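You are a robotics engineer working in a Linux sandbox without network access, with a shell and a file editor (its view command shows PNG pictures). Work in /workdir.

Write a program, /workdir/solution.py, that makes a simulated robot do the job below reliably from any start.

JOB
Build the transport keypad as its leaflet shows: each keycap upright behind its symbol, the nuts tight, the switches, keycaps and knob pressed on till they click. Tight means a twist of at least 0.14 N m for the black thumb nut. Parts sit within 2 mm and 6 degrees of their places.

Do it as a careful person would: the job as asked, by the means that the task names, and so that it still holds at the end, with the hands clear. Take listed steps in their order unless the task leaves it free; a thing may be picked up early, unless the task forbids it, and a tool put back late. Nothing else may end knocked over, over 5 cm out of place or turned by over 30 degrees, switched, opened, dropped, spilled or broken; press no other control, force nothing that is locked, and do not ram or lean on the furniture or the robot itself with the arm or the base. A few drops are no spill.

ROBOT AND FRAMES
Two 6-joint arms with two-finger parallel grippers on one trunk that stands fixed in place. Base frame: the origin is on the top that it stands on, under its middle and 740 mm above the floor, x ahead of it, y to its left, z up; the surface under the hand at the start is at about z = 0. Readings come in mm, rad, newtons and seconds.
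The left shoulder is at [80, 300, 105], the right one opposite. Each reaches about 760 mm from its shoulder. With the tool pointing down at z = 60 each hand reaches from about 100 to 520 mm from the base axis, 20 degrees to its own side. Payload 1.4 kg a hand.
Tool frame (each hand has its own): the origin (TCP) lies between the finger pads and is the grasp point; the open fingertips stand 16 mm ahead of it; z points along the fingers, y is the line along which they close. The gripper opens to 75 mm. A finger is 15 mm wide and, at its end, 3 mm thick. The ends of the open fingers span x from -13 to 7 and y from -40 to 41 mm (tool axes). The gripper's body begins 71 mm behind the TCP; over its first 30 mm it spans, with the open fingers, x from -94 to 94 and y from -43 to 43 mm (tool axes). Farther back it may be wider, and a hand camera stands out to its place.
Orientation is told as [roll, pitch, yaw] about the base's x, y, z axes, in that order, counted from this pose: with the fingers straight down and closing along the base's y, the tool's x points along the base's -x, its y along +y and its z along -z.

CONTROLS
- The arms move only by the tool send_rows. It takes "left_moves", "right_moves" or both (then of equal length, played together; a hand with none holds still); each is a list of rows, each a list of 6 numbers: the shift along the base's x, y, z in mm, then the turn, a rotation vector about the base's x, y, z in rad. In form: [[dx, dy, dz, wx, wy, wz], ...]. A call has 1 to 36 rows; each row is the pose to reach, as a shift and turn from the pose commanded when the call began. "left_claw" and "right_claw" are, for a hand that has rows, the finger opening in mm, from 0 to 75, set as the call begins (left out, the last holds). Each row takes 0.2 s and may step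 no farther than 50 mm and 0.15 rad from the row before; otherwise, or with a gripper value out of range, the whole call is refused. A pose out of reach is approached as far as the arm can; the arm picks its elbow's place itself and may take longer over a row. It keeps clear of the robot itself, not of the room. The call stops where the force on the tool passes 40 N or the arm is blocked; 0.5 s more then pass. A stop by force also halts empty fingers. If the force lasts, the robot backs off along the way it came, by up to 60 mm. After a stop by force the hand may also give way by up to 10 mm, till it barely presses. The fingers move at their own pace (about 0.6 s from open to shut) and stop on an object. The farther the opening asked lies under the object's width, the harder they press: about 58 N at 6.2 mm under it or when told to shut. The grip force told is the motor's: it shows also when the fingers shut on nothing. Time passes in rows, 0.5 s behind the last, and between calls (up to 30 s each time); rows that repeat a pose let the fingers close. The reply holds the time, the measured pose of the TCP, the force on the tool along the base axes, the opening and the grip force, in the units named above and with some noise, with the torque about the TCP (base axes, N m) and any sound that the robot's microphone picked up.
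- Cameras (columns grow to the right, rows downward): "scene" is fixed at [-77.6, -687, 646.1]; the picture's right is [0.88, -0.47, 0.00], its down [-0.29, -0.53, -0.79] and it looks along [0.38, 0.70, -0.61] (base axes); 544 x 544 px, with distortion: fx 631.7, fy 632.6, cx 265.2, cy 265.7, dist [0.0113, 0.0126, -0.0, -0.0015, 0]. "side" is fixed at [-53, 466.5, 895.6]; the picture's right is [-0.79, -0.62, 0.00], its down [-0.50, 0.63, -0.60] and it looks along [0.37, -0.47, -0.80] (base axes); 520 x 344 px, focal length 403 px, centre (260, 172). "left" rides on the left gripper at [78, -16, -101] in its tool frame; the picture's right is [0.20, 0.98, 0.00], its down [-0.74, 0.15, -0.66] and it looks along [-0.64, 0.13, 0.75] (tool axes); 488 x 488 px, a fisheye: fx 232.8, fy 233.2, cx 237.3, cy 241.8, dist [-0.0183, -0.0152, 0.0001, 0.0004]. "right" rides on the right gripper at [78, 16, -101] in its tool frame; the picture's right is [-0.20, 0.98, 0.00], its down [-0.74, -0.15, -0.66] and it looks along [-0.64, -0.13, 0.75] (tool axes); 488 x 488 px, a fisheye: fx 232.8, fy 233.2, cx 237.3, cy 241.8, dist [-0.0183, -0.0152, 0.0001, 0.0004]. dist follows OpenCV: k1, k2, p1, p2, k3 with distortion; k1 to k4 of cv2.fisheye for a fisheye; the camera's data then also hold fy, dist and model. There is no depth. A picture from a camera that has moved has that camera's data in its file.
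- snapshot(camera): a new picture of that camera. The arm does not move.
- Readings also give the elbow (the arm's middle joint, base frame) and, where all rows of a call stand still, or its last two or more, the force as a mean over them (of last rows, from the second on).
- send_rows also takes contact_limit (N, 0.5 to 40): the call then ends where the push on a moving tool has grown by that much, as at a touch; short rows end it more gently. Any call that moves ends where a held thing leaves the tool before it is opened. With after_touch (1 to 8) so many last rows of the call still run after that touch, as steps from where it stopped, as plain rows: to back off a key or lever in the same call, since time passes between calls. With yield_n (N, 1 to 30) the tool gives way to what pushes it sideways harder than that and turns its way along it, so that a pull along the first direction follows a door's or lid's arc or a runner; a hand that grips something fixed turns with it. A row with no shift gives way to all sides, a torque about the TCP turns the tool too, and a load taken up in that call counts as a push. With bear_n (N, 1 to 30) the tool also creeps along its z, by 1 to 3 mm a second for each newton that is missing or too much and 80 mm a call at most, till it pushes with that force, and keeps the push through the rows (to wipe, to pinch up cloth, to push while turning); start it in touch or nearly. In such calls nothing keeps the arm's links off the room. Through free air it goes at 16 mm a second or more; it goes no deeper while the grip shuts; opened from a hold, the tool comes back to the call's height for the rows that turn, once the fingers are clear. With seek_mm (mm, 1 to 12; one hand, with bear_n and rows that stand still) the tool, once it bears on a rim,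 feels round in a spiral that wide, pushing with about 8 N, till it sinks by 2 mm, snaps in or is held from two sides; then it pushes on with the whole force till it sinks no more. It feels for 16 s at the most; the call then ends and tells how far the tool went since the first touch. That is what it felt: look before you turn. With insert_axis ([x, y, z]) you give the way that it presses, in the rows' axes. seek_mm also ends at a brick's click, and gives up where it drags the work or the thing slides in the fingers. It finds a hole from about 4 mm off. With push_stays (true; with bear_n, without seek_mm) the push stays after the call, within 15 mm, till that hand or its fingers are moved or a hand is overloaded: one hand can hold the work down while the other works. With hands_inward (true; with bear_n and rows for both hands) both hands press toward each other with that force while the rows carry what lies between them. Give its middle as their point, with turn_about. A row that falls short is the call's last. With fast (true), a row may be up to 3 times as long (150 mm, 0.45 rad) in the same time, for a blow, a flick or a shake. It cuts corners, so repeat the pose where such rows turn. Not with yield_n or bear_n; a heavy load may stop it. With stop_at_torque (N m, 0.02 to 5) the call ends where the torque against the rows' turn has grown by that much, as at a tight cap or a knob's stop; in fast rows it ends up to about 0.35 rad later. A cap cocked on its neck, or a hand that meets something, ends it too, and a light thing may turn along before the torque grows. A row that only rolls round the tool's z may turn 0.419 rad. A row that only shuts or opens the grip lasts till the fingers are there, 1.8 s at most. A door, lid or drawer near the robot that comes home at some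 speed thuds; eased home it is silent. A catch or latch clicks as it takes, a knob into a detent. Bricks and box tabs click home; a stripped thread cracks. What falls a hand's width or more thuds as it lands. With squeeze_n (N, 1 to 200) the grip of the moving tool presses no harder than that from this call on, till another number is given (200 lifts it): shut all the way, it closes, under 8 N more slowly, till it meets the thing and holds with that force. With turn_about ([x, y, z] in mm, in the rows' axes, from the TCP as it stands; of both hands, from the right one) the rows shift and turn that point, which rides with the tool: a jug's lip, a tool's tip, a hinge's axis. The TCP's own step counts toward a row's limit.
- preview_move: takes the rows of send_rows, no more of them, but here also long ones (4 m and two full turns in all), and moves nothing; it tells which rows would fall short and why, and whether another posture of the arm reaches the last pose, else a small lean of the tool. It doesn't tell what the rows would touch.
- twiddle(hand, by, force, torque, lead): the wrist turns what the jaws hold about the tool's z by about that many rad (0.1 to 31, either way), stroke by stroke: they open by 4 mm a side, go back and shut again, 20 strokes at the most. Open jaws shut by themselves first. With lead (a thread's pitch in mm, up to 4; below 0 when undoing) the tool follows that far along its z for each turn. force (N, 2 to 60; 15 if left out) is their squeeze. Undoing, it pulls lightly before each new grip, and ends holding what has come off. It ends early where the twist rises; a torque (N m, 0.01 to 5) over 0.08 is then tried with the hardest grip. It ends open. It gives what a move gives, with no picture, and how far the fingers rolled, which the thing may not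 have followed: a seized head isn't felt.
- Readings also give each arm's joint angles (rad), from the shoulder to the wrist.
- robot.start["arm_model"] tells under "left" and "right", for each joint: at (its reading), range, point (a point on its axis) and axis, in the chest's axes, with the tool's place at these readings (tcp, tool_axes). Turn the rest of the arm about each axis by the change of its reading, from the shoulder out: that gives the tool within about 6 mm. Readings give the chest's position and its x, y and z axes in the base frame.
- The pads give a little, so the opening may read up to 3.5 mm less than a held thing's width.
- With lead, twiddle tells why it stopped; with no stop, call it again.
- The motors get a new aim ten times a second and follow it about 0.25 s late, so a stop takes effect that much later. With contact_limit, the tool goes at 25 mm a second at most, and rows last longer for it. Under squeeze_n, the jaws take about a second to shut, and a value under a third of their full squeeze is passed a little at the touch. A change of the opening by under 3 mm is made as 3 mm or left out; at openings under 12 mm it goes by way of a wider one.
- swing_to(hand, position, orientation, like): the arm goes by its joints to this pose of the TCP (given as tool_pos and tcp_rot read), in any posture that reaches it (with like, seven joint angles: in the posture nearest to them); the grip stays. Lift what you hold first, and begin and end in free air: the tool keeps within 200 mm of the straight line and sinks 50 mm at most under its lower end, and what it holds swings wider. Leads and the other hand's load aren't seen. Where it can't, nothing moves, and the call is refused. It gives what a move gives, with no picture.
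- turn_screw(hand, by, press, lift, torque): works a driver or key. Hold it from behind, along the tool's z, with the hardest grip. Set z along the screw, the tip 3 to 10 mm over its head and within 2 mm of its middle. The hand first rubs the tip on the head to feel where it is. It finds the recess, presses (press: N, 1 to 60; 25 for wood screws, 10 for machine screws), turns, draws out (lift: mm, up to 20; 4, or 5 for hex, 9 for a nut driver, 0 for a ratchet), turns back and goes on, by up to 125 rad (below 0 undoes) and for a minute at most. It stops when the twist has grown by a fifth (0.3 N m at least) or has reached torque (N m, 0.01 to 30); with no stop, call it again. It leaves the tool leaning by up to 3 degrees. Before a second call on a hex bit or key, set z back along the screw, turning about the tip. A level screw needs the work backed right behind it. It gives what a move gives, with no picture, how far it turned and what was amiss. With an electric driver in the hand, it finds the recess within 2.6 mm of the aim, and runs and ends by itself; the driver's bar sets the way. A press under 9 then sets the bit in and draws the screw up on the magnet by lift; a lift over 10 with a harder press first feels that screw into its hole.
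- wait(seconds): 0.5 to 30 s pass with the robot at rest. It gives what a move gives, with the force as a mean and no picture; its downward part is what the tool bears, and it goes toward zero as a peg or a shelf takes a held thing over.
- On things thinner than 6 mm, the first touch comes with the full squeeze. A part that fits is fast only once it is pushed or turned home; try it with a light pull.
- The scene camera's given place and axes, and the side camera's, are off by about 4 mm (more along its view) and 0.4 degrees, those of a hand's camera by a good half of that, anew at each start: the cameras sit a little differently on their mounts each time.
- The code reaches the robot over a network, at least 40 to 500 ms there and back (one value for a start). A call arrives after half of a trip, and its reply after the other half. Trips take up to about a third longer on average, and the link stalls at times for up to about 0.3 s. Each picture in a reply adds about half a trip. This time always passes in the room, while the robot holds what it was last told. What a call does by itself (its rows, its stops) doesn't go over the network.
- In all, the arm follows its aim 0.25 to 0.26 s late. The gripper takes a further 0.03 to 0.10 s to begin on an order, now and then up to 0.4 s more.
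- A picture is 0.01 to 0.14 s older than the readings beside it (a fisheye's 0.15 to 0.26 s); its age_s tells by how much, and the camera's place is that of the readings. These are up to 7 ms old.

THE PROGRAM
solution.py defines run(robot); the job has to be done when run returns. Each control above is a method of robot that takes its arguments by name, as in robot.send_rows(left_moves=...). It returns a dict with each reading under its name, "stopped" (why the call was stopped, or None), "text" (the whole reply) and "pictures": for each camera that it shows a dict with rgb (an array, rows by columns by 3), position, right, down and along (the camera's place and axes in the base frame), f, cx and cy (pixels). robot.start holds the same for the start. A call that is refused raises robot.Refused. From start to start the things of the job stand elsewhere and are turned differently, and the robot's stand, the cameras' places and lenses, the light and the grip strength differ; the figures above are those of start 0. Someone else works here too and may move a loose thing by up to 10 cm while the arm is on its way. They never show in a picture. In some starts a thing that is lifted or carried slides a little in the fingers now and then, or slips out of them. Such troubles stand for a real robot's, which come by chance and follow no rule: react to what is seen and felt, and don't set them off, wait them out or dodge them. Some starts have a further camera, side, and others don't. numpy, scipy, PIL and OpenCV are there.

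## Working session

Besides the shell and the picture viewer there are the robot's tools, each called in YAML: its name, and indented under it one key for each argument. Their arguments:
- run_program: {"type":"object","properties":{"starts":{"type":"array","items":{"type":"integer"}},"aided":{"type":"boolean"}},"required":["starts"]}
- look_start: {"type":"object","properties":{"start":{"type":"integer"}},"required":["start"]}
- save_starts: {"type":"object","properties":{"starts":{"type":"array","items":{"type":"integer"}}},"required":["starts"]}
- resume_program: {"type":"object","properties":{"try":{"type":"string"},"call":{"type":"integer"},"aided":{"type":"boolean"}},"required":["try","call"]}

Start 0 reads:
time: 0.0
left_tool_pos: [397.6, 296.3, 112.4]
left_tcp_rot: [-0.007, 0.019, 0.0]
left_force: [-0.1, -0.4, 0.3]
left_ft_torque: [0.02, 0.05, -0.01]
left_width: 74.9
left_grip_force: 0.1
left_joint angles: [0.005, 0.447, 0.0, 1.33, 1.384, 1.562, 0.007]
left_elbow: [194.1, 298.9, 343.0]
right_tool_pos: [398.0, -297.1, 119.1]
right_tcp_rot: [0.004, 0.031, -0.002]
right_force: [0.7, 0.6, -0.2]
right_ft_torque: [-0.03, 0.01, 0.04]
right_width: 74.9
right_grip_force: 0.1
right_joint angles: [0.005, 0.464, 0.0, 1.281, 1.429, 1.567, 0.009]
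right_elbow: [197.8, -299.0, 341.1]
chest position: [0.0, -0.1, 104.9]
chest axes: [[1.0, 0.0, 0.0], [0.0, 1.0, 0.0], [0.0, 0.0, 1.0]]
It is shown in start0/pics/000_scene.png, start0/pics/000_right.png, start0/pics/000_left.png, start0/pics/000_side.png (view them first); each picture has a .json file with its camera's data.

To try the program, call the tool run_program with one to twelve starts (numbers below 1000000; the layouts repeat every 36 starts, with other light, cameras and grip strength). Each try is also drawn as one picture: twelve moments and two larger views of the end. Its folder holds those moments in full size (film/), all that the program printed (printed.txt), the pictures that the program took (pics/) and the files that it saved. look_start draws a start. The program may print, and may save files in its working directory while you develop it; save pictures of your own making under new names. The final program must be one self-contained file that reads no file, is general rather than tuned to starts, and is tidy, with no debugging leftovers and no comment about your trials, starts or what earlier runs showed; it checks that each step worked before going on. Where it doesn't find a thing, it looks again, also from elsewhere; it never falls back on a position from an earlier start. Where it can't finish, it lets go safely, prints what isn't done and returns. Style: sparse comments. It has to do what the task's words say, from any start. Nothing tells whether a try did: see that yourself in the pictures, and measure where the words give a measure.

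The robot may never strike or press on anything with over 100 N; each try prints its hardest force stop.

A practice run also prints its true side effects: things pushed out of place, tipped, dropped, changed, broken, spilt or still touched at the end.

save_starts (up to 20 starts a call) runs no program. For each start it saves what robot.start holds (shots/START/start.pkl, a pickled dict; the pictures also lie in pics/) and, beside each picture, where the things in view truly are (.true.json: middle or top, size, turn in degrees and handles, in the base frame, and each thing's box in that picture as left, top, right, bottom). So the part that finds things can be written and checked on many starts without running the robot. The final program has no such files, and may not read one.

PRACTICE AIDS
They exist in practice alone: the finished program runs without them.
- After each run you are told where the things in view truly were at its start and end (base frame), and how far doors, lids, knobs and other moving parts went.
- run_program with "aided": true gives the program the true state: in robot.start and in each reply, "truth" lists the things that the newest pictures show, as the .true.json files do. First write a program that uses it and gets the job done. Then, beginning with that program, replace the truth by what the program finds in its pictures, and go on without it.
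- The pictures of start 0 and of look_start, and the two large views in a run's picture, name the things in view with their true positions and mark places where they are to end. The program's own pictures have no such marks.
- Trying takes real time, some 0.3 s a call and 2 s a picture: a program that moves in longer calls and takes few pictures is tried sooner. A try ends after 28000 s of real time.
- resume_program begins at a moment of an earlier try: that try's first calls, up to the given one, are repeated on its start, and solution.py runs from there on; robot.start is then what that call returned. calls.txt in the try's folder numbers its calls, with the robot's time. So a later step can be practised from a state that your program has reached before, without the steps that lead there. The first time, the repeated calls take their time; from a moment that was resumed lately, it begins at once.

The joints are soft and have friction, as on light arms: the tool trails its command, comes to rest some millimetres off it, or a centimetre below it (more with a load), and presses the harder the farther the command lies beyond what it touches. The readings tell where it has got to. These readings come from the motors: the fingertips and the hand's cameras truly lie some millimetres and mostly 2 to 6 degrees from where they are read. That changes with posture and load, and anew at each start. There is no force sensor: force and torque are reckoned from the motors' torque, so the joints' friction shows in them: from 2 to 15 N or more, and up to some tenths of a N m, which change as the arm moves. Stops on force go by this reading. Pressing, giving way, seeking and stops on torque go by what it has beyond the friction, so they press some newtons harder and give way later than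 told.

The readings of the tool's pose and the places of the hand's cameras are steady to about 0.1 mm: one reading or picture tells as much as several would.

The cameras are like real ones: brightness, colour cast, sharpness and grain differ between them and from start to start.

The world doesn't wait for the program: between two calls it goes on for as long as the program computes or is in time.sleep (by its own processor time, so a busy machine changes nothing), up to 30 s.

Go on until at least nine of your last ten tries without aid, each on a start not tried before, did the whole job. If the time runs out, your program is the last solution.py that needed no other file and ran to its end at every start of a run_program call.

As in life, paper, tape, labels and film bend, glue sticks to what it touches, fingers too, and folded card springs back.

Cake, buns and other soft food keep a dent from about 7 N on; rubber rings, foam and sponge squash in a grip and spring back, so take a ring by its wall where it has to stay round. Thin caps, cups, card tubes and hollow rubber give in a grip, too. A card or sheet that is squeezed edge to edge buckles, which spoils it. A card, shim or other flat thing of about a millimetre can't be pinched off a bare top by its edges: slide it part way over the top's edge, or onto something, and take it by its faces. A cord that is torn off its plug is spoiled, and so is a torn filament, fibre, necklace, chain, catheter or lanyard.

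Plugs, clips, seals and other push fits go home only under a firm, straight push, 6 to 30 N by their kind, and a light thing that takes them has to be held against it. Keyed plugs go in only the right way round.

```bash
cd /workdir; ls -laR . | head -50; cat start0/pics/*.json; nproc; free -g; python3 -c "import cv2,scipy,numpy;print(cv2.__version__,scipy.__version__,numpy.__version__)"; pip list 2>/dev/null
```

```text
.:
total 16
drwxr-xr-x  4 agent agent 4096 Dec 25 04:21 .
drwxr-xr-x 22 root  root  4096 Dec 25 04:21 ..
drwxr-xr-x  2 agent agent 4096 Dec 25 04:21 pics
drwxr-xr-x  3 agent agent 4096 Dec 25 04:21 start0

./pics:
total 8
drwxr-xr-x 2 agent agent 4096 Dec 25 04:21 .
drwxr-xr-x 4 agent agent 4096 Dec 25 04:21 ..

./start0:
total 12
drwxr-xr-x 3 agent agent 4096 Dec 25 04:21 .
drwxr-xr-x 4 agent agent 4096 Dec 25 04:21 ..
drwxr-xr-x 2 agent agent 4096 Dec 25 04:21 pics

./start0/pics:
total 1308
drwxr-xr-x 2 agent agent   4096 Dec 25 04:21 .
drwxr-xr-x 3 agent agent   4096 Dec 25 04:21 ..
-rw-r--r-- 1 agent agent    273 Jan  1  1970 000_left.json
-rw-r--r-- 1 agent agent 301399 Jan  1  1970 000_left.png
-rw-r--r-- 1 agent agent    273 Jan  1  1970 000_right.json
-rw-r--r-- 1 agent agent 298448 Jan  1  1970 000_right.png
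-rw-r--r-- 1 agent agent    271 Jan  1  1970 000_scene.json
-rw-r--r-- 1 agent agent 432296 Jan  1  1970 000_scene.png
-rw-r--r-- 1 agent agent    196 Jan  1  1970 000_side.json
-rw-r--r-- 1 agent agent 276212 Jan  1  1970 000_side.png
{"position": [321.8, 280.8, 214.8], "right": [-0.2044, 0.9789, -0.0028], "down": [0.7507, 0.1585, 0.6414], "along": [0.6283, 0.1289, -0.7673], "f": 232.8, "cx": 237.3, "cy": 241.8, "fy": 233.2, "dist": [-0.0183, -0.0152, 0.0001, 0.0004], "model": "fisheye", "age_s": 0.197}{"position": [323.9, -282.8, 222.1], "right": [0.204, 0.979, -0.0025], "down": [0.7591, -0.1566, 0.6319], "along": [0.6181, -0.1308, -0.7751], "f": 232.8, "cx": 237.3, "cy": 241.8, "fy": 233.2, "dist": [-0.0183, -0.0152, 0.0001, 0.0004], "model": "fisheye", "age_s": 0.182}{"position": [-77.6, -687.0, 646.1], "right": [0.8816, -0.472, 0.0], "down": [-0.2864, -0.5348, -0.7949], "along": [0.3752, 0.7008, -0.6067], "f": 631.7, "cx": 265.2, "cy": 265.7, "fy": 632.6, "dist": [0.0113, 0.0126, -0.0, -0.0015, 0], "model": "radial", "age_s": 0.046}{"position": [-53.0, 466.5, 895.6], "right": [-0.7851, -0.6193, 0.0], "down": [-0.4975, 0.6307, -0.5956], "along": [0.3689, -0.4676, -0.8033], "f": 402.8, "cx": 260.0, "cy": 172.0, "age_s": 0.021}2
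               total        used        free      shared  buff/cache   available
Mem:               3           0           3           0           0           3
Swap:              0           0           0
4.12.0 1.16.1 2.3.5
```

View /workdir/start0/pics/000_scene.png

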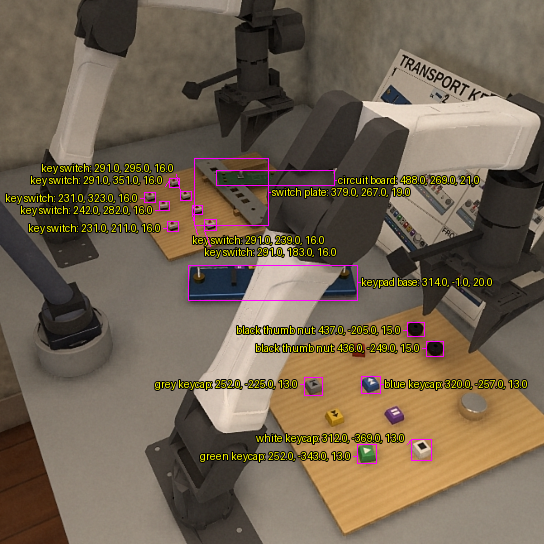

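View /workdir/start0/pics/000_right.png

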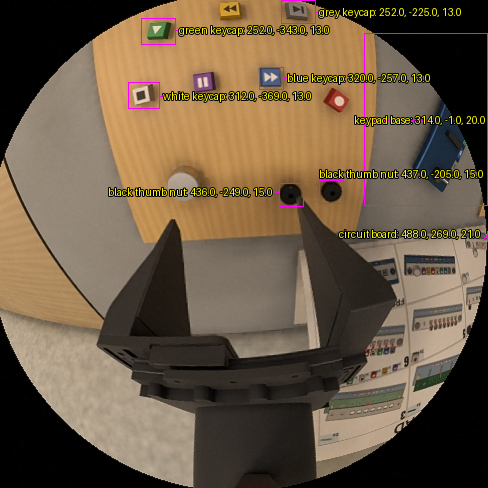

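View /workdir/start0/pics/000_left.png

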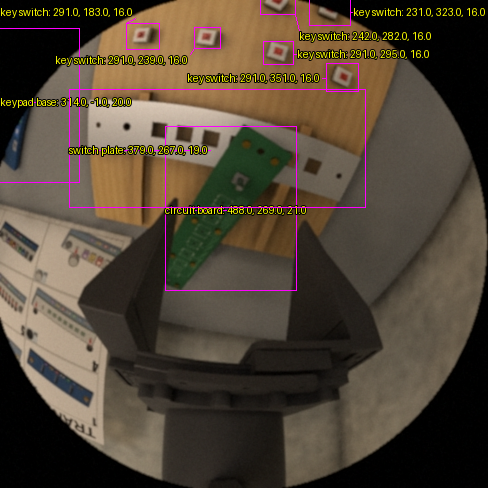

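View /workdir/start0/pics/000_side.png

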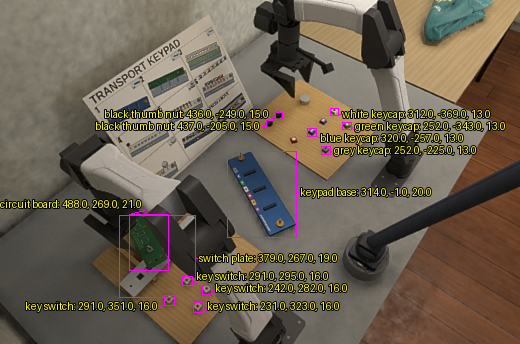

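save_starts:
  starts: [0,1,2,3,4,5,6,7,8,9,10,11,12,13,14,15,16,17,18,19]

```text
shots/0: start.pkl, pics/000_scene.true.json, pics/000_right.true.json, pics/000_left.true.json, pics/000_side.true.json
shots/1: start.pkl, pics/000_scene.true.json, pics/000_right.true.json, pics/000_left.true.json, pics/000_side.true.json
shots/2: start.pkl, pics/000_scene.true.json, pics/000_right.true.json, pics/000_left.true.json, pics/000_side.true.json
shots/3: start.pkl, pics/000_scene.true.json, pics/000_right.true.json, pics/000_left.true.json, pics/000_side.true.json
shots/4: start.pkl, pics/000_scene.true.json, pics/000_right.true.json, pics/000_left.true.json, pics/000_side.true.json
shots/5: start.pkl, pics/000_scene.true.json, pics/000_right.true.json, pics/000_left.true.json, pics/000_side.true.json
shots/6: start.pkl, pics/000_scene.true.json, pics/000_right.true.json, pics/000_left.true.json, pics/000_side.true.json
shots/7: start.pkl, pics/000_scene.true.json, pics/000_right.true.json, pics/000_left.true.json, pics/000_side.true.json
shots/8: start.pkl, pics/000_scene.true.json, pics/000_right.true.json, pics/000_left.true.json, pics/000_side.true.json
shots/9: start.pkl, pics/000_scene.true.json, pics/000_right.true.json, pics/000_left.true.json, pics/000_side.true.json
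shots/10: start.pkl, pics/000_scene.true.json, pics/000_right.true.json, pics/000_left.true.json, pics/000_side.true.json
shots/11: start.pkl, pics/000_scene.true.json, pics/000_right.true.json, pics/000_left.true.json, pics/000_side.true.json
shots/12: start.pkl, pics/000_scene.true.json, pics/000_right.true.json, pics/000_left.true.json, pics/000_side.true.json
shots/13: start.pkl, pics/000_scene.true.json, pics/000_right.true.json, pics/000_left.true.json, pics/000_side.true.json
shots/14: start.pkl, pics/000_scene.true.json, pics/000_right.true.json, pics/000_left.true.json, pics/000_side.true.json
shots/15: start.pkl, pics/000_scene.true.json, pics/000_right.true.json, pics/000_left.true.json, pics/000_side.true.json
shots/16: start.pkl, pics/000_scene.true.json, pics/000_right.true.json, pics/000_left.true.json, pics/000_side.true.json
shots/17: start.pkl, pics/000_scene.true.json, pics/000_right.true.json, pics/000_left.true.json, pics/000_side.true.json
shots/18: start.pkl, pics/000_scene.true.json, pics/000_right.true.json, pics/000_left.true.json, pics/000_side.true.json
shots/19: start.pkl, pics/000_scene.true.json, pics/000_right.true.json, pics/000_left.true.json, pics/000_side.true.json
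```

look_start:
  start: 1

```text
time: 0.0
left_tool_pos: [399.5, 296.8, 109.4]
left_tcp_rot: [-0.004, 0.012, 0.002]
left_force: [0.3, -0.5, -0.3]
left_ft_torque: [-0.02, 0.01, -0.01]
left_width: 75.0
left_grip_force: 0.0
left_joint angles: [0.007, 0.449, 0.0, 1.339, 1.367, 1.566, 0.007]
left_elbow: [194.0, 298.9, 343.0]
right_tool_pos: [398.3, -296.2, 119.1]
right_tcp_rot: [0.007, 0.032, 0.0]
right_force: [0.2, -0.3, -0.7]
right_ft_torque: [0.02, 0.02, -0.05]
right_width: 75.0
right_grip_force: 0.0
right_joint angles: [0.007, 0.464, 0.0, 1.279, 1.429, 1.564, 0.007]
right_elbow: [198.0, -299.0, 340.8]
chest position: [-0.0, 0.0, 105.0]
chest axes: [[1.0, 0.0, 0.0], [0.0, 1.0, 0.0], [0.0, 0.0, 1.0]]
pictures: runs/002_start1/pics/000_scene.png, runs/002_start1/pics/000_right.png, runs/002_start1/pics/000_left.png, runs/002_start1/pics/000_side.png
```

```bash
cd /workdir; ls shots/0 shots/0/pics; for c in scene right left side; do echo $c; cat shots/0/pics/000_$c.true.json; echo; done; python3 -c "
import pickle
d=pickle.load(open('shots/0/start.pkl','rb'))
for k,v in d.items():
    if k=='pictures':
        for c,p in v.items(): print(c,{a:(b if a!='rgb' else b.shape) for a,b in p.items()})
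    else: print(k,repr(v))
"
```

```text
shots/0:
pics
start.pkl

shots/0/pics:
000_left.json
000_left.png
000_left.true.json
000_right.json
000_right.png
000_right.true.json
000_scene.json
000_scene.png
000_scene.true.json
000_side.json
000_side.png
000_side.true.json
scene
{"time_s": 0.0, "things": [{"name": "keypad base", "centre": [314.0, -1.0, 20.0], "size": [262.0, 75.0, 40.0], "yaw": 154.0, "tilt": 0, "foot_top_z": [0.0, 40.0], "box": [188, 265, 357, 300]}, {"name": "circuit board", "centre": [488.0, 269.0, 21.0], "size": [256.0, 50.0, 19.0], "yaw": 162.0, "tilt": 5, "foot_top_z": [0.0, 43.0], "box": [216, 170, 334, 185]}, {"name": "switch plate", "centre": [379.0, 267.0, 19.0], "size": [256.0, 50.0, 2.0], "yaw": -90.0, "tilt": 0, "foot_top_z": [18.0, 20.0], "box": [194, 158, 268, 225]}, {"name": "black thumb nut", "centre": [437.0, -205.0, 15.0], "size": [22.0, 22.0, 13.0], "yaw": 101.0, "tilt": 0, "foot_top_z": [8.0, 21.0], "box": [407, 322, 424, 336]}, {"name": "black thumb nut", "centre": [436.0, -249.0, 15.0], "size": [22.0, 22.0, 13.0], "yaw": 99.0, "tilt": 0, "foot_top_z": [8.0, 21.0], "box": [426, 341, 443, 356]}, {"name": "key switch", "centre": [291.0, 351.0, 16.0], "size": [16.0, 16.0, 15.0], "yaw": -90.0, "tilt": 0, "foot_top_z": [8.0, 23.0], "box": [169, 178, 179, 187]}, {"name": "key switch", "centre": [291.0, 295.0, 16.0], "size": [16.0, 16.0, 15.0], "yaw": -90.0, "tilt": 0, "foot_top_z": [8.0, 23.0], "box": [180, 191, 191, 200]}, {"name": "key switch", "centre": [291.0, 239.0, 16.0], "size": [16.0, 16.0, 15.0], "yaw": -90.0, "tilt": 0, "foot_top_z": [8.0, 23.0], "box": [192, 205, 202, 214]}, {"name": "key switch", "centre": [291.0, 183.0, 16.0], "size": [16.0, 16.0, 15.0], "yaw": -90.0, "tilt": 0, "foot_top_z": [8.0, 23.0], "box": [204, 219, 216,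 230]}, {"name": "key switch", "centre": [231.0, 323.0, 16.0], "size": [16.0, 16.0, 15.0], "yaw": -90.0, "tilt": 0, "foot_top_z": [8.0, 23.0], "box": [144, 192, 155, 202]}, {"name": "key switch", "centre": [242.0, 282.0, 16.0], "size": [16.0, 16.0, 15.0], "yaw": 165.0, "tilt": 0, "foot_top_z": [8.0, 23.0], "box": [159, 201, 169, 210]}, {"name": "key switch", "centre": [231.0, 211.0, 16.0], "size": [16.0, 16.0, 15.0], "yaw": -90.0, "tilt": 0, "foot_top_z": [8.0, 23.0], "box": [167, 221, 178, 231]}, {"name": "grey keycap", "centre": [252.0, -225.0, 13.0], "size": [18.0, 18.0, 10.0], "yaw": -94.0, "tilt": 0, "foot_top_z": [8.0, 19.0], "box": [304, 377, 322, 395]}, {"name": "blue keycap", "centre": [320.0, -257.0, 13.0], "size": [18.0, 18.0, 10.0], "yaw": -94.0, "tilt": 0, "foot_top_z": [8.0, 19.0], "box": [361, 376, 380, 393]}, {"name": "green keycap", "centre": [252.0, -343.0, 13.0], "size": [18.0, 18.0, 10.0], "yaw": -21.0, "tilt": 0, "foot_top_z": [8.0, 19.0], "box": [357, 444, 376, 463]}, {"name": "white keycap", "centre": [312.0, -369.0, 13.0], "size": [18.0, 18.0, 10.0], "yaw": -94.0, "tilt": 0, "foot_top_z": [8.0, 19.0], "box": [411, 439, 431, 460]}]}
right
{"time_s": 0.0, "things": [{"name": "keypad base", "centre": [314.0, -1.0, 20.0], "size": [262.0, 75.0, 40.0], "yaw": 154.0, "tilt": 0, "foot_top_z": [0.0, 40.0], "box": [364, 33, 487, 205]}, {"name": "circuit board", "centre": [488.0, 269.0, 21.0], "size": [256.0, 50.0, 19.0], "yaw": 162.0, "tilt": 5, "foot_top_z": [0.0, 43.0], "box": [487, 231, 489, 241]}, {"name": "switch plate", "centre": [379.0, 267.0, 19.0], "size": [256.0, 50.0, 2.0], "yaw": -90.0, "tilt": 0, "foot_top_z": [18.0, 20.0]}, {"name": "black thumb nut", "centre": [437.0, -205.0, 15.0], "size": [22.0, 22.0, 13.0], "yaw": 101.0, "tilt": 0, "foot_top_z":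 [8.0, 21.0], "box": [319, 180, 343, 203]}, {"name": "black thumb nut", "centre": [436.0, -249.0, 15.0], "size": [22.0, 22.0, 13.0], "yaw": 99.0, "tilt": 0, "foot_top_z": [8.0, 21.0], "box": [279, 183, 303, 206]}, {"name": "key switch", "centre": [291.0, 351.0, 16.0], "size": [16.0, 16.0, 15.0], "yaw": -90.0, "tilt": 0, "foot_top_z": [8.0, 23.0]}, {"name": "key switch", "centre": [291.0, 295.0, 16.0], "size": [16.0, 16.0, 15.0], "yaw": -90.0, "tilt": 0, "foot_top_z": [8.0, 23.0]}, {"name": "key switch", "centre": [291.0, 239.0, 16.0], "size": [16.0, 16.0, 15.0], "yaw": -90.0, "tilt": 0, "foot_top_z": [8.0, 23.0]}, {"name": "key switch", "centre": [291.0, 183.0, 16.0], "size": [16.0, 16.0, 15.0], "yaw": -90.0, "tilt": 0, "foot_top_z": [8.0, 23.0]}, {"name": "key switch", "centre": [231.0, 323.0, 16.0], "size": [16.0, 16.0, 15.0], "yaw": -90.0, "tilt": 0, "foot_top_z": [8.0, 23.0]}, {"name": "key switch", "centre": [242.0, 282.0, 16.0], "size": [16.0, 16.0, 15.0], "yaw": 165.0, "tilt": 0, "foot_top_z": [8.0, 23.0]}, {"name": "key switch", "centre": [231.0, 211.0, 16.0], "size": [16.0, 16.0, 15.0], "yaw": -90.0, "tilt": 0, "foot_top_z": [8.0, 23.0]}, {"name": "grey keycap", "centre": [252.0, -225.0, 13.0], "size": [18.0, 18.0, 10.0], "yaw": -94.0, "tilt": 0, "foot_top_z": [8.0, 19.0], "box": [281, 0, 315, 23]}, {"name": "blue keycap", "centre": [320.0, -257.0, 13.0], "size": [18.0, 18.0, 10.0], "yaw": -94.0, "tilt": 0, "foot_top_z": [8.0, 19.0], "box": [259, 67, 283, 89]}, {"name": "green keycap", "centre": [252.0, -343.0, 13.0], "size": [18.0, 18.0, 10.0], "yaw": -21.0, "tilt": 0, "foot_top_z": [8.0, 19.0], "box": [141, 18, 175, 44]}, {"name": "white keycap", "centre": [312.0, -369.0, 13.0], "size": [18.0, 18.0, 10.0], "yaw": -94.0, "tilt": 0, "foot_top_z": [8.0, 19.0], "box":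 [128, 82, 159, 108]}]}
left
{"time_s": 0.0, "things": [{"name": "keypad base", "centre": [314.0, -1.0, 20.0], "size": [262.0, 75.0, 40.0], "yaw": 154.0, "tilt": 0, "foot_top_z": [0.0, 40.0], "box": [-9, 28, 79, 182]}, {"name": "circuit board", "centre": [488.0, 269.0, 21.0], "size": [256.0, 50.0, 19.0], "yaw": 162.0, "tilt": 5, "foot_top_z": [0.0, 43.0], "box": [165, 126, 296, 290]}, {"name": "switch plate", "centre": [379.0, 267.0, 19.0], "size": [256.0, 50.0, 2.0], "yaw": -90.0, "tilt": 0, "foot_top_z": [18.0, 20.0], "box": [69, 89, 365, 207]}, {"name": "black thumb nut", "centre": [437.0, -205.0, 15.0], "size": [22.0, 22.0, 13.0], "yaw": 101.0, "tilt": 0, "foot_top_z": [8.0, 21.0]}, {"name": "black thumb nut", "centre": [436.0, -249.0, 15.0], "size": [22.0, 22.0, 13.0], "yaw": 99.0, "tilt": 0, "foot_top_z": [8.0, 21.0]}, {"name": "key switch", "centre": [291.0, 351.0, 16.0], "size": [16.0, 16.0, 15.0], "yaw": -90.0, "tilt": 0, "foot_top_z": [8.0, 23.0], "box": [326, 63, 358, 91]}, {"name": "key switch", "centre": [291.0, 295.0, 16.0], "size": [16.0, 16.0, 15.0], "yaw": -90.0, "tilt": 0, "foot_top_z": [8.0, 23.0], "box": [263, 41, 293, 64]}, {"name": "key switch", "centre": [291.0, 239.0, 16.0], "size": [16.0, 16.0, 15.0], "yaw": -90.0, "tilt": 0, "foot_top_z": [8.0, 23.0], "box": [194, 27, 220, 48]}, {"name": "key switch", "centre": [291.0, 183.0, 16.0], "size": [16.0, 16.0, 15.0], "yaw": -90.0, "tilt": 0, "foot_top_z": [8.0, 23.0], "box": [126, 23, 159, 49]}, {"name": "key switch", "centre": [231.0, 323.0, 16.0], "size": [16.0, 16.0, 15.0], "yaw": -90.0, "tilt": 0, "foot_top_z": [8.0, 23.0], "box": [309, -3, 350, 25]}, {"name": "key switch", "centre": [242.0, 282.0, 16.0], "size": [16.0, 16.0, 15.0], "yaw": 165.0, "tilt": 0, "foot_top_z": [8.0, 23.0], "box": [260, -9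, 295, 14]}, {"name": "key switch", "centre": [231.0, 211.0, 16.0], "size": [16.0, 16.0, 15.0], "yaw": -90.0, "tilt": 0, "foot_top_z": [8.0, 23.0]}, {"name": "grey keycap", "centre": [252.0, -225.0, 13.0], "size": [18.0, 18.0, 10.0], "yaw": -94.0, "tilt": 0, "foot_top_z": [8.0, 19.0]}, {"name": "blue keycap", "centre": [320.0, -257.0, 13.0], "size": [18.0, 18.0, 10.0], "yaw": -94.0, "tilt": 0, "foot_top_z": [8.0, 19.0]}, {"name": "green keycap", "centre": [252.0, -343.0, 13.0], "size": [18.0, 18.0, 10.0], "yaw": -21.0, "tilt": 0, "foot_top_z": [8.0, 19.0]}, {"name": "white keycap", "centre": [312.0, -369.0, 13.0], "size": [18.0, 18.0, 10.0], "yaw": -94.0, "tilt": 0, "foot_top_z": [8.0, 19.0]}]}
side
{"time_s": 0.0, "things": [{"name": "keypad base", "centre": [314.0, -1.0, 20.0], "size": [262.0, 75.0, 40.0], "yaw": 154.0, "tilt": 0, "foot_top_z": [0.0, 40.0], "box": [227, 151, 296, 237]}, {"name": "circuit board", "centre": [488.0, 269.0, 21.0], "size": [256.0, 50.0, 19.0], "yaw": 162.0, "tilt": 5, "foot_top_z": [0.0, 43.0], "box": [129, 214, 168, 270]}, {"name": "switch plate", "centre": [379.0, 267.0, 19.0], "size": [256.0, 50.0, 2.0], "yaw": -90.0, "tilt": 0, "foot_top_z": [18.0, 20.0], "box": [119, 215, 195, 297]}, {"name": "black thumb nut", "centre": [437.0, -205.0, 15.0], "size": [22.0, 22.0, 13.0], "yaw": 101.0, "tilt": 0, "foot_top_z": [8.0, 21.0], "box": [266, 120, 273, 127]}, {"name": "black thumb nut", "centre": [436.0, -249.0, 15.0], "size": [22.0, 22.0, 13.0], "yaw": 99.0, "tilt": 0, "foot_top_z": [8.0, 21.0], "box": [275, 112, 282, 119]}, {"name": "key switch", "centre": [291.0, 351.0, 16.0], "size": [16.0, 16.0, 15.0], "yaw": -90.0, "tilt": 0, "foot_top_z": [8.0, 23.0], "box": [164, 295, 174, 305]}, {"name": "key switch", "centre": [291.0, 295.0, 16.0], "size":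 [16.0, 16.0, 15.0], "yaw": -90.0, "tilt": 0, "foot_top_z": [8.0, 23.0], "box": [182, 276, 192, 285]}, {"name": "key switch", "centre": [291.0, 239.0, 16.0], "size": [16.0, 16.0, 15.0], "yaw": -90.0, "tilt": 0, "foot_top_z": [8.0, 23.0]}, {"name": "key switch", "centre": [291.0, 183.0, 16.0], "size": [16.0, 16.0, 15.0], "yaw": -90.0, "tilt": 0, "foot_top_z": [8.0, 23.0]}, {"name": "key switch", "centre": [231.0, 323.0, 16.0], "size": [16.0, 16.0, 15.0], "yaw": -90.0, "tilt": 0, "foot_top_z": [8.0, 23.0], "box": [193, 302, 203, 312]}, {"name": "key switch", "centre": [242.0, 282.0, 16.0], "size": [16.0, 16.0, 15.0], "yaw": 165.0, "tilt": 0, "foot_top_z": [8.0, 23.0], "box": [202, 285, 211, 294]}, {"name": "key switch", "centre": [231.0, 211.0, 16.0], "size": [16.0, 16.0, 15.0], "yaw": -90.0, "tilt": 0, "foot_top_z": [8.0, 23.0]}, {"name": "grey keycap", "centre": [252.0, -225.0, 13.0], "size": [18.0, 18.0, 10.0], "yaw": -94.0, "tilt": 0, "foot_top_z": [8.0, 19.0], "box": [321, 146, 330, 154]}, {"name": "blue keycap", "centre": [320.0, -257.0, 13.0], "size": [18.0, 18.0, 10.0], "yaw": -94.0, "tilt": 0, "foot_top_z": [8.0, 19.0], "box": [307, 128, 316, 136]}, {"name": "green keycap", "centre": [252.0, -343.0, 13.0], "size": [18.0, 18.0, 10.0], "yaw": -21.0, "tilt": 0, "foot_top_z": [8.0, 19.0], "box": [342, 122, 351, 129]}, {"name": "white keycap", "centre": [312.0, -369.0, 13.0], "size": [18.0, 18.0, 10.0], "yaw": -94.0, "tilt": 0, "foot_top_z": [8.0, 19.0], "box": [330, 108, 338, 115]}]}
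stopped None
text 'time: 0.0\nleft_tool_pos: [397.6, 296.3, 112.4]\nleft_tcp_rot: [-0.007, 0.019, 0.0]\nleft_force: [-0.1, -0.4, 0.3]\nleft_ft_torque: [0.02, 0.05, -0.01]\nleft_width: 74.9\nleft_grip_force: 0.1\nleft_joint angles: [0.005, 0.447, 0.0, 1.33, 1.384, 1.562, 0.007]\nleft_elbow: [194.1, 298.9, 343.0]\nright_tool_pos: [398.0, -297.1, 119.1]\nright_tcp_rot: [0.004, 0.031, -0.002]\nright_force: [0.7, 0.6, -0.2]\nright_ft_torque: [-0.03, 0.01, 0.04]\nright_width: 74.9\nright_grip_force: 0.1\nright_joint angles: [0.005, 0.464, 0.0, 1.281, 1.429, 1.567, 0.009]\nright_elbow: [197.8, -299.0, 341.1]\nchest position: [0.0, -0.1, 104.9]\nchest axes: [[1.0, 0.0, 0.0], [0.0, 1.0, 0.0], [0.0, 0.0, 1.0]]'
time 0.0
left_tool_pos [397.6, 296.3, 112.4]
left_tcp_rot [-0.007, 0.019, 0.0]
left_force [-0.1, -0.4, 0.3]
left_ft_torque [0.02, 0.05, -0.01]
left_width 74.9
left_grip_force 0.1
left_joint angles [0.005, 0.447, 0.0, 1.33, 1.384, 1.562, 0.007]
left_elbow [194.1, 298.9, 343.0]
right_tool_pos [398.0, -297.1, 119.1]
right_tcp_rot [0.004, 0.031, -0.002]
right_force [0.7, 0.6, -0.2]
right_ft_torque [-0.03, 0.01, 0.04]
right_width 74.9
right_grip_force 0.1
right_joint angles [0.005, 0.464, 0.0, 1.281, 1.429, 1.567, 0.009]
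right_elbow [197.8, -299.0, 341.1]
chest position [0.0, -0.1, 104.9]
chest axes [[1.0, 0.0, 0.0], [0.0, 1.0, 0.0], [0.0, 0.0, 1.0]]
scene {'position': array([ -77.6, -687. ,  646.1]), 'right': array([ 0.8816, -0.472 ,  0.    ]), 'down': array([-0.2864, -0.5348, -0.7949]), 'along': array([ 0.3752,  0.7008, -0.6067]), 'f': 631.7, 'cx': 265.2, 'cy': 265.7, 'fy': 632.6, 'dist': array([ 0.0113,  0.0126, -0.    , -0.0015,  0.    ]), 'model': 'radial', 'age_s': 0.046, 'rgb': (544, 544, 3)}
right {'position': array([ 323.9, -282.8,  222.1]), 'right': array([ 0.204 ,  0.979 , -0.0025]), 'down': array([ 0.7591, -0.1566,  0.6319]), 'along': array([ 0.6181, -0.1308, -0.7751]), 'f': 232.8, 'cx': 237.3, 'cy': 241.8, 'fy': 233.2, 'dist': array([-0.0183, -0.0152,  0.0001,  0.0004]), 'model': 'fisheye', 'age_s': 0.182, 'rgb': (488, 488, 3)}
left {'position': array([321.8, 280.8, 214.8]), 'right': array([-0.2044,  0.9789, -0.0028]), 'down': array([0.7507, 0.1585, 0.6414]), 'along': array([ 0.6283,  0.1289, -0.7673]), 'f': 232.8, 'cx': 237.3, 'cy': 241.8, 'fy': 233.2, 'dist': array([-0.0183, -0.0152,  0.0001,  0.0004]), 'model': 'fisheye', 'age_s': 0.197, 'rgb': (488, 488, 3)}
side {'position': array([-53. , 466.5, 895.6]), 'right': array([-0.7851, -0.6193,  0.    ]), 'down': array([-0.4975,  0.6307, -0.5956]), 'along': array([ 0.3689, -0.4676, -0.8033]), 'f': 402.8, 'cx': 260.0, 'cy': 172.0, 'age_s': 0.021, 'rgb': (344, 520, 3)}
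arm_model {'left': {'at': [0.00611, 0.44698, 0.0, 1.32977, 1.3837, 1.56294, 0.00646], 'range': [[-2.58309, 3.01942], [-1.53589, 2.05949], [0.0, 0.0], [0.03491, 3.05433], [-1.53589, 1.53589], [0.03491, 3.10669], [-2.05949, 2.05949]], 'point': [[60.0, 300.0, -40.9], [80.0, 299.9, 0.0], [80.0, 299.9, 0.0], [194.1, 299.2, 238.1], [446.2, 297.6, 246.8], [484.3, 297.4, 172.1], [444.1, 297.4, 137.5]], 'axis': [[0.0, 0.0, -1.0], [0.0061, 1.0, 0.0], [0.0, 0.0, 0.0], [0.0061, 1.0, 0.0], [0.0061, 1.0, 0.0], [0.9998, -0.0061, -0.0187], [0.0188, 0.0078, 0.9998]], 'slides': [False, False, False, False, False, False, False], 'tcp': [397.7, 296.4, 7.4], 'tool_axes': [[-0.9998, -0.0003, 0.0188], [-0.0004, 1.0, -0.0078], [-0.0188, -0.0078, -0.9998]]}, 'right': {'at': [0.00611, 0.46373, 0.0, 1.28072, 1.42908, 1.56731, 0.0082], 'range': [[-2.58309, 3.01942], [-1.53589, 2.05949], [0.0, 0.0], [0.03491, 3.05433], [-1.53589, 1.53589], [0.03491, 3.10669], [-2.05949, 2.05949]], 'point': [[60.0, -300.0, -40.9], [80.0, -299.9, 0.0], [80.0, -299.9, 0.0], [198.1, -299.1, 236.2], [449.8, -297.6, 252.9], [486.9, -297.4, 177.7], [446.3, -297.5, 143.7]], 'axis': [[0.0, 0.0, 1.0], [-0.0061, 1.0, 0.0], [0.0, 0.0, 0.0], [-0.0061, 1.0, 0.0], [-0.0061, 1.0, 0.0], [-0.9995, -0.0061, 0.032], [-0.032, 0.0033, -0.9995]], 'slides': [False, False, False, False, False, False, False], 'tcp': [398.1, -297.0, 14.2], 'tool_axes': [[-0.9995, 0.0022, 0.032], [0.0023, 1.0, 0.0032], [-0.032, 0.0033, -0.9995]]}}
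```

View /workdir/runs/002_start1/pics/000_scene.png

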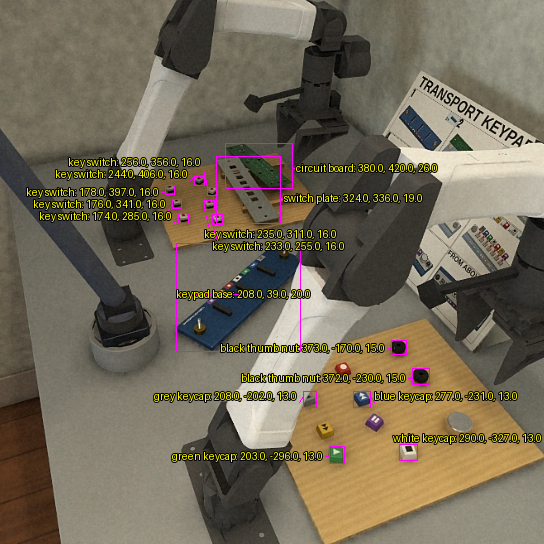

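View /workdir/runs/002_start1/pics/000_side.png

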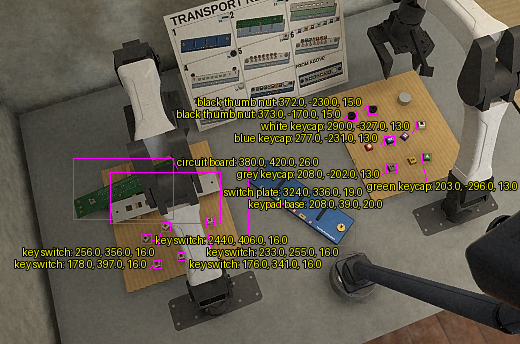

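save_starts:
  starts: [20,21,22,23,24,25,26,27,28,29,30,31,32,33,34,35]

```text
shots/20: start.pkl, pics/000_scene.true.json, pics/000_right.true.json, pics/000_left.true.json, pics/000_side.true.json
shots/21: start.pkl, pics/000_scene.true.json, pics/000_right.true.json, pics/000_left.true.json, pics/000_side.true.json
shots/22: start.pkl, pics/000_scene.true.json, pics/000_right.true.json, pics/000_left.true.json, pics/000_side.true.json
shots/23: start.pkl, pics/000_scene.true.json, pics/000_right.true.json, pics/000_left.true.json, pics/000_side.true.json
shots/24: start.pkl, pics/000_scene.true.json, pics/000_right.true.json, pics/000_left.true.json, pics/000_side.true.json
shots/25: start.pkl, pics/000_scene.true.json, pics/000_right.true.json, pics/000_left.true.json, pics/000_side.true.json
shots/26: start.pkl, pics/000_scene.true.json, pics/000_right.true.json, pics/000_left.true.json, pics/000_side.true.json
shots/27: start.pkl, pics/000_scene.true.json, pics/000_right.true.json, pics/000_left.true.json, pics/000_side.true.json
shots/28: start.pkl, pics/000_scene.true.json, pics/000_right.true.json, pics/000_left.true.json, pics/000_side.true.json
shots/29: start.pkl, pics/000_scene.true.json, pics/000_right.true.json, pics/000_left.true.json, pics/000_side.true.json
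shots/30: start.pkl, pics/000_scene.true.json, pics/000_right.true.json, pics/000_left.true.json, pics/000_side.true.json
shots/31: start.pkl, pics/000_scene.true.json, pics/000_right.true.json, pics/000_left.true.json, pics/000_side.true.json
shots/32: start.pkl, pics/000_scene.true.json, pics/000_right.true.json, pics/000_left.true.json, pics/000_side.true.json
shots/33: start.pkl, pics/000_scene.true.json, pics/000_right.true.json, pics/000_left.true.json, pics/000_side.true.json
shots/34: start.pkl, pics/000_scene.true.json, pics/000_right.true.json, pics/000_left.true.json, pics/000_side.true.json
shots/35: start.pkl, pics/000_scene.true.json, pics/000_right.true.json, pics/000_left.true.json, pics/000_side.true.json
```

```bash
cd /workdir; mkdir -p v; cat > mont.py <<'E'
import cv2,numpy as np,sys,os
def mont(files,out,cols,scale=1,labels=None):
    ims=[]
    for i,f in enumerate(files):
        im=cv2.imread(f) if isinstance(f,str) else f
        if im is None: continue
        if scale!=1: im=cv2.resize(im,None,fx=scale,fy=scale,interpolation=cv2.INTER_CUBIC if scale>1 else cv2.INTER_AREA)
        im=im.copy()
        cv2.putText(im,str(labels[i]) if labels else (f[-28:] if isinstance(f,str) else str(i)),(3,14),0,0.45,(0,255,255),1)
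        ims.append(im)
    H=max(i.shape[0] for i in ims);W=max(i.shape[1] for i in ims)
    rows=(len(ims)+cols-1)//cols
    M=np.zeros((rows*H,cols*W,3),np.uint8)
    for k,im in enumerate(ims):
        M[k//cols*H:k//cols*H+im.shape[0],k%cols*W:k%cols*W+im.shape[1]]=im
    cv2.imwrite(out,M)
if __name__=='__main__':
    mont(sys.argv[4:],sys.argv[1],int(sys.argv[2]),float(sys.argv[3]))
E
python3 mont.py v/a.png 4 0.9 shots/{0,1,2,3,4,5,6,7,8,9,10,11}/pics/000_scene.png
python3 mont.py v/b.png 4 0.9 shots/{0,1,2,3,4,5,6,7,8,9,10,11}/pics/000_side.png
```

```text
(no output)
```

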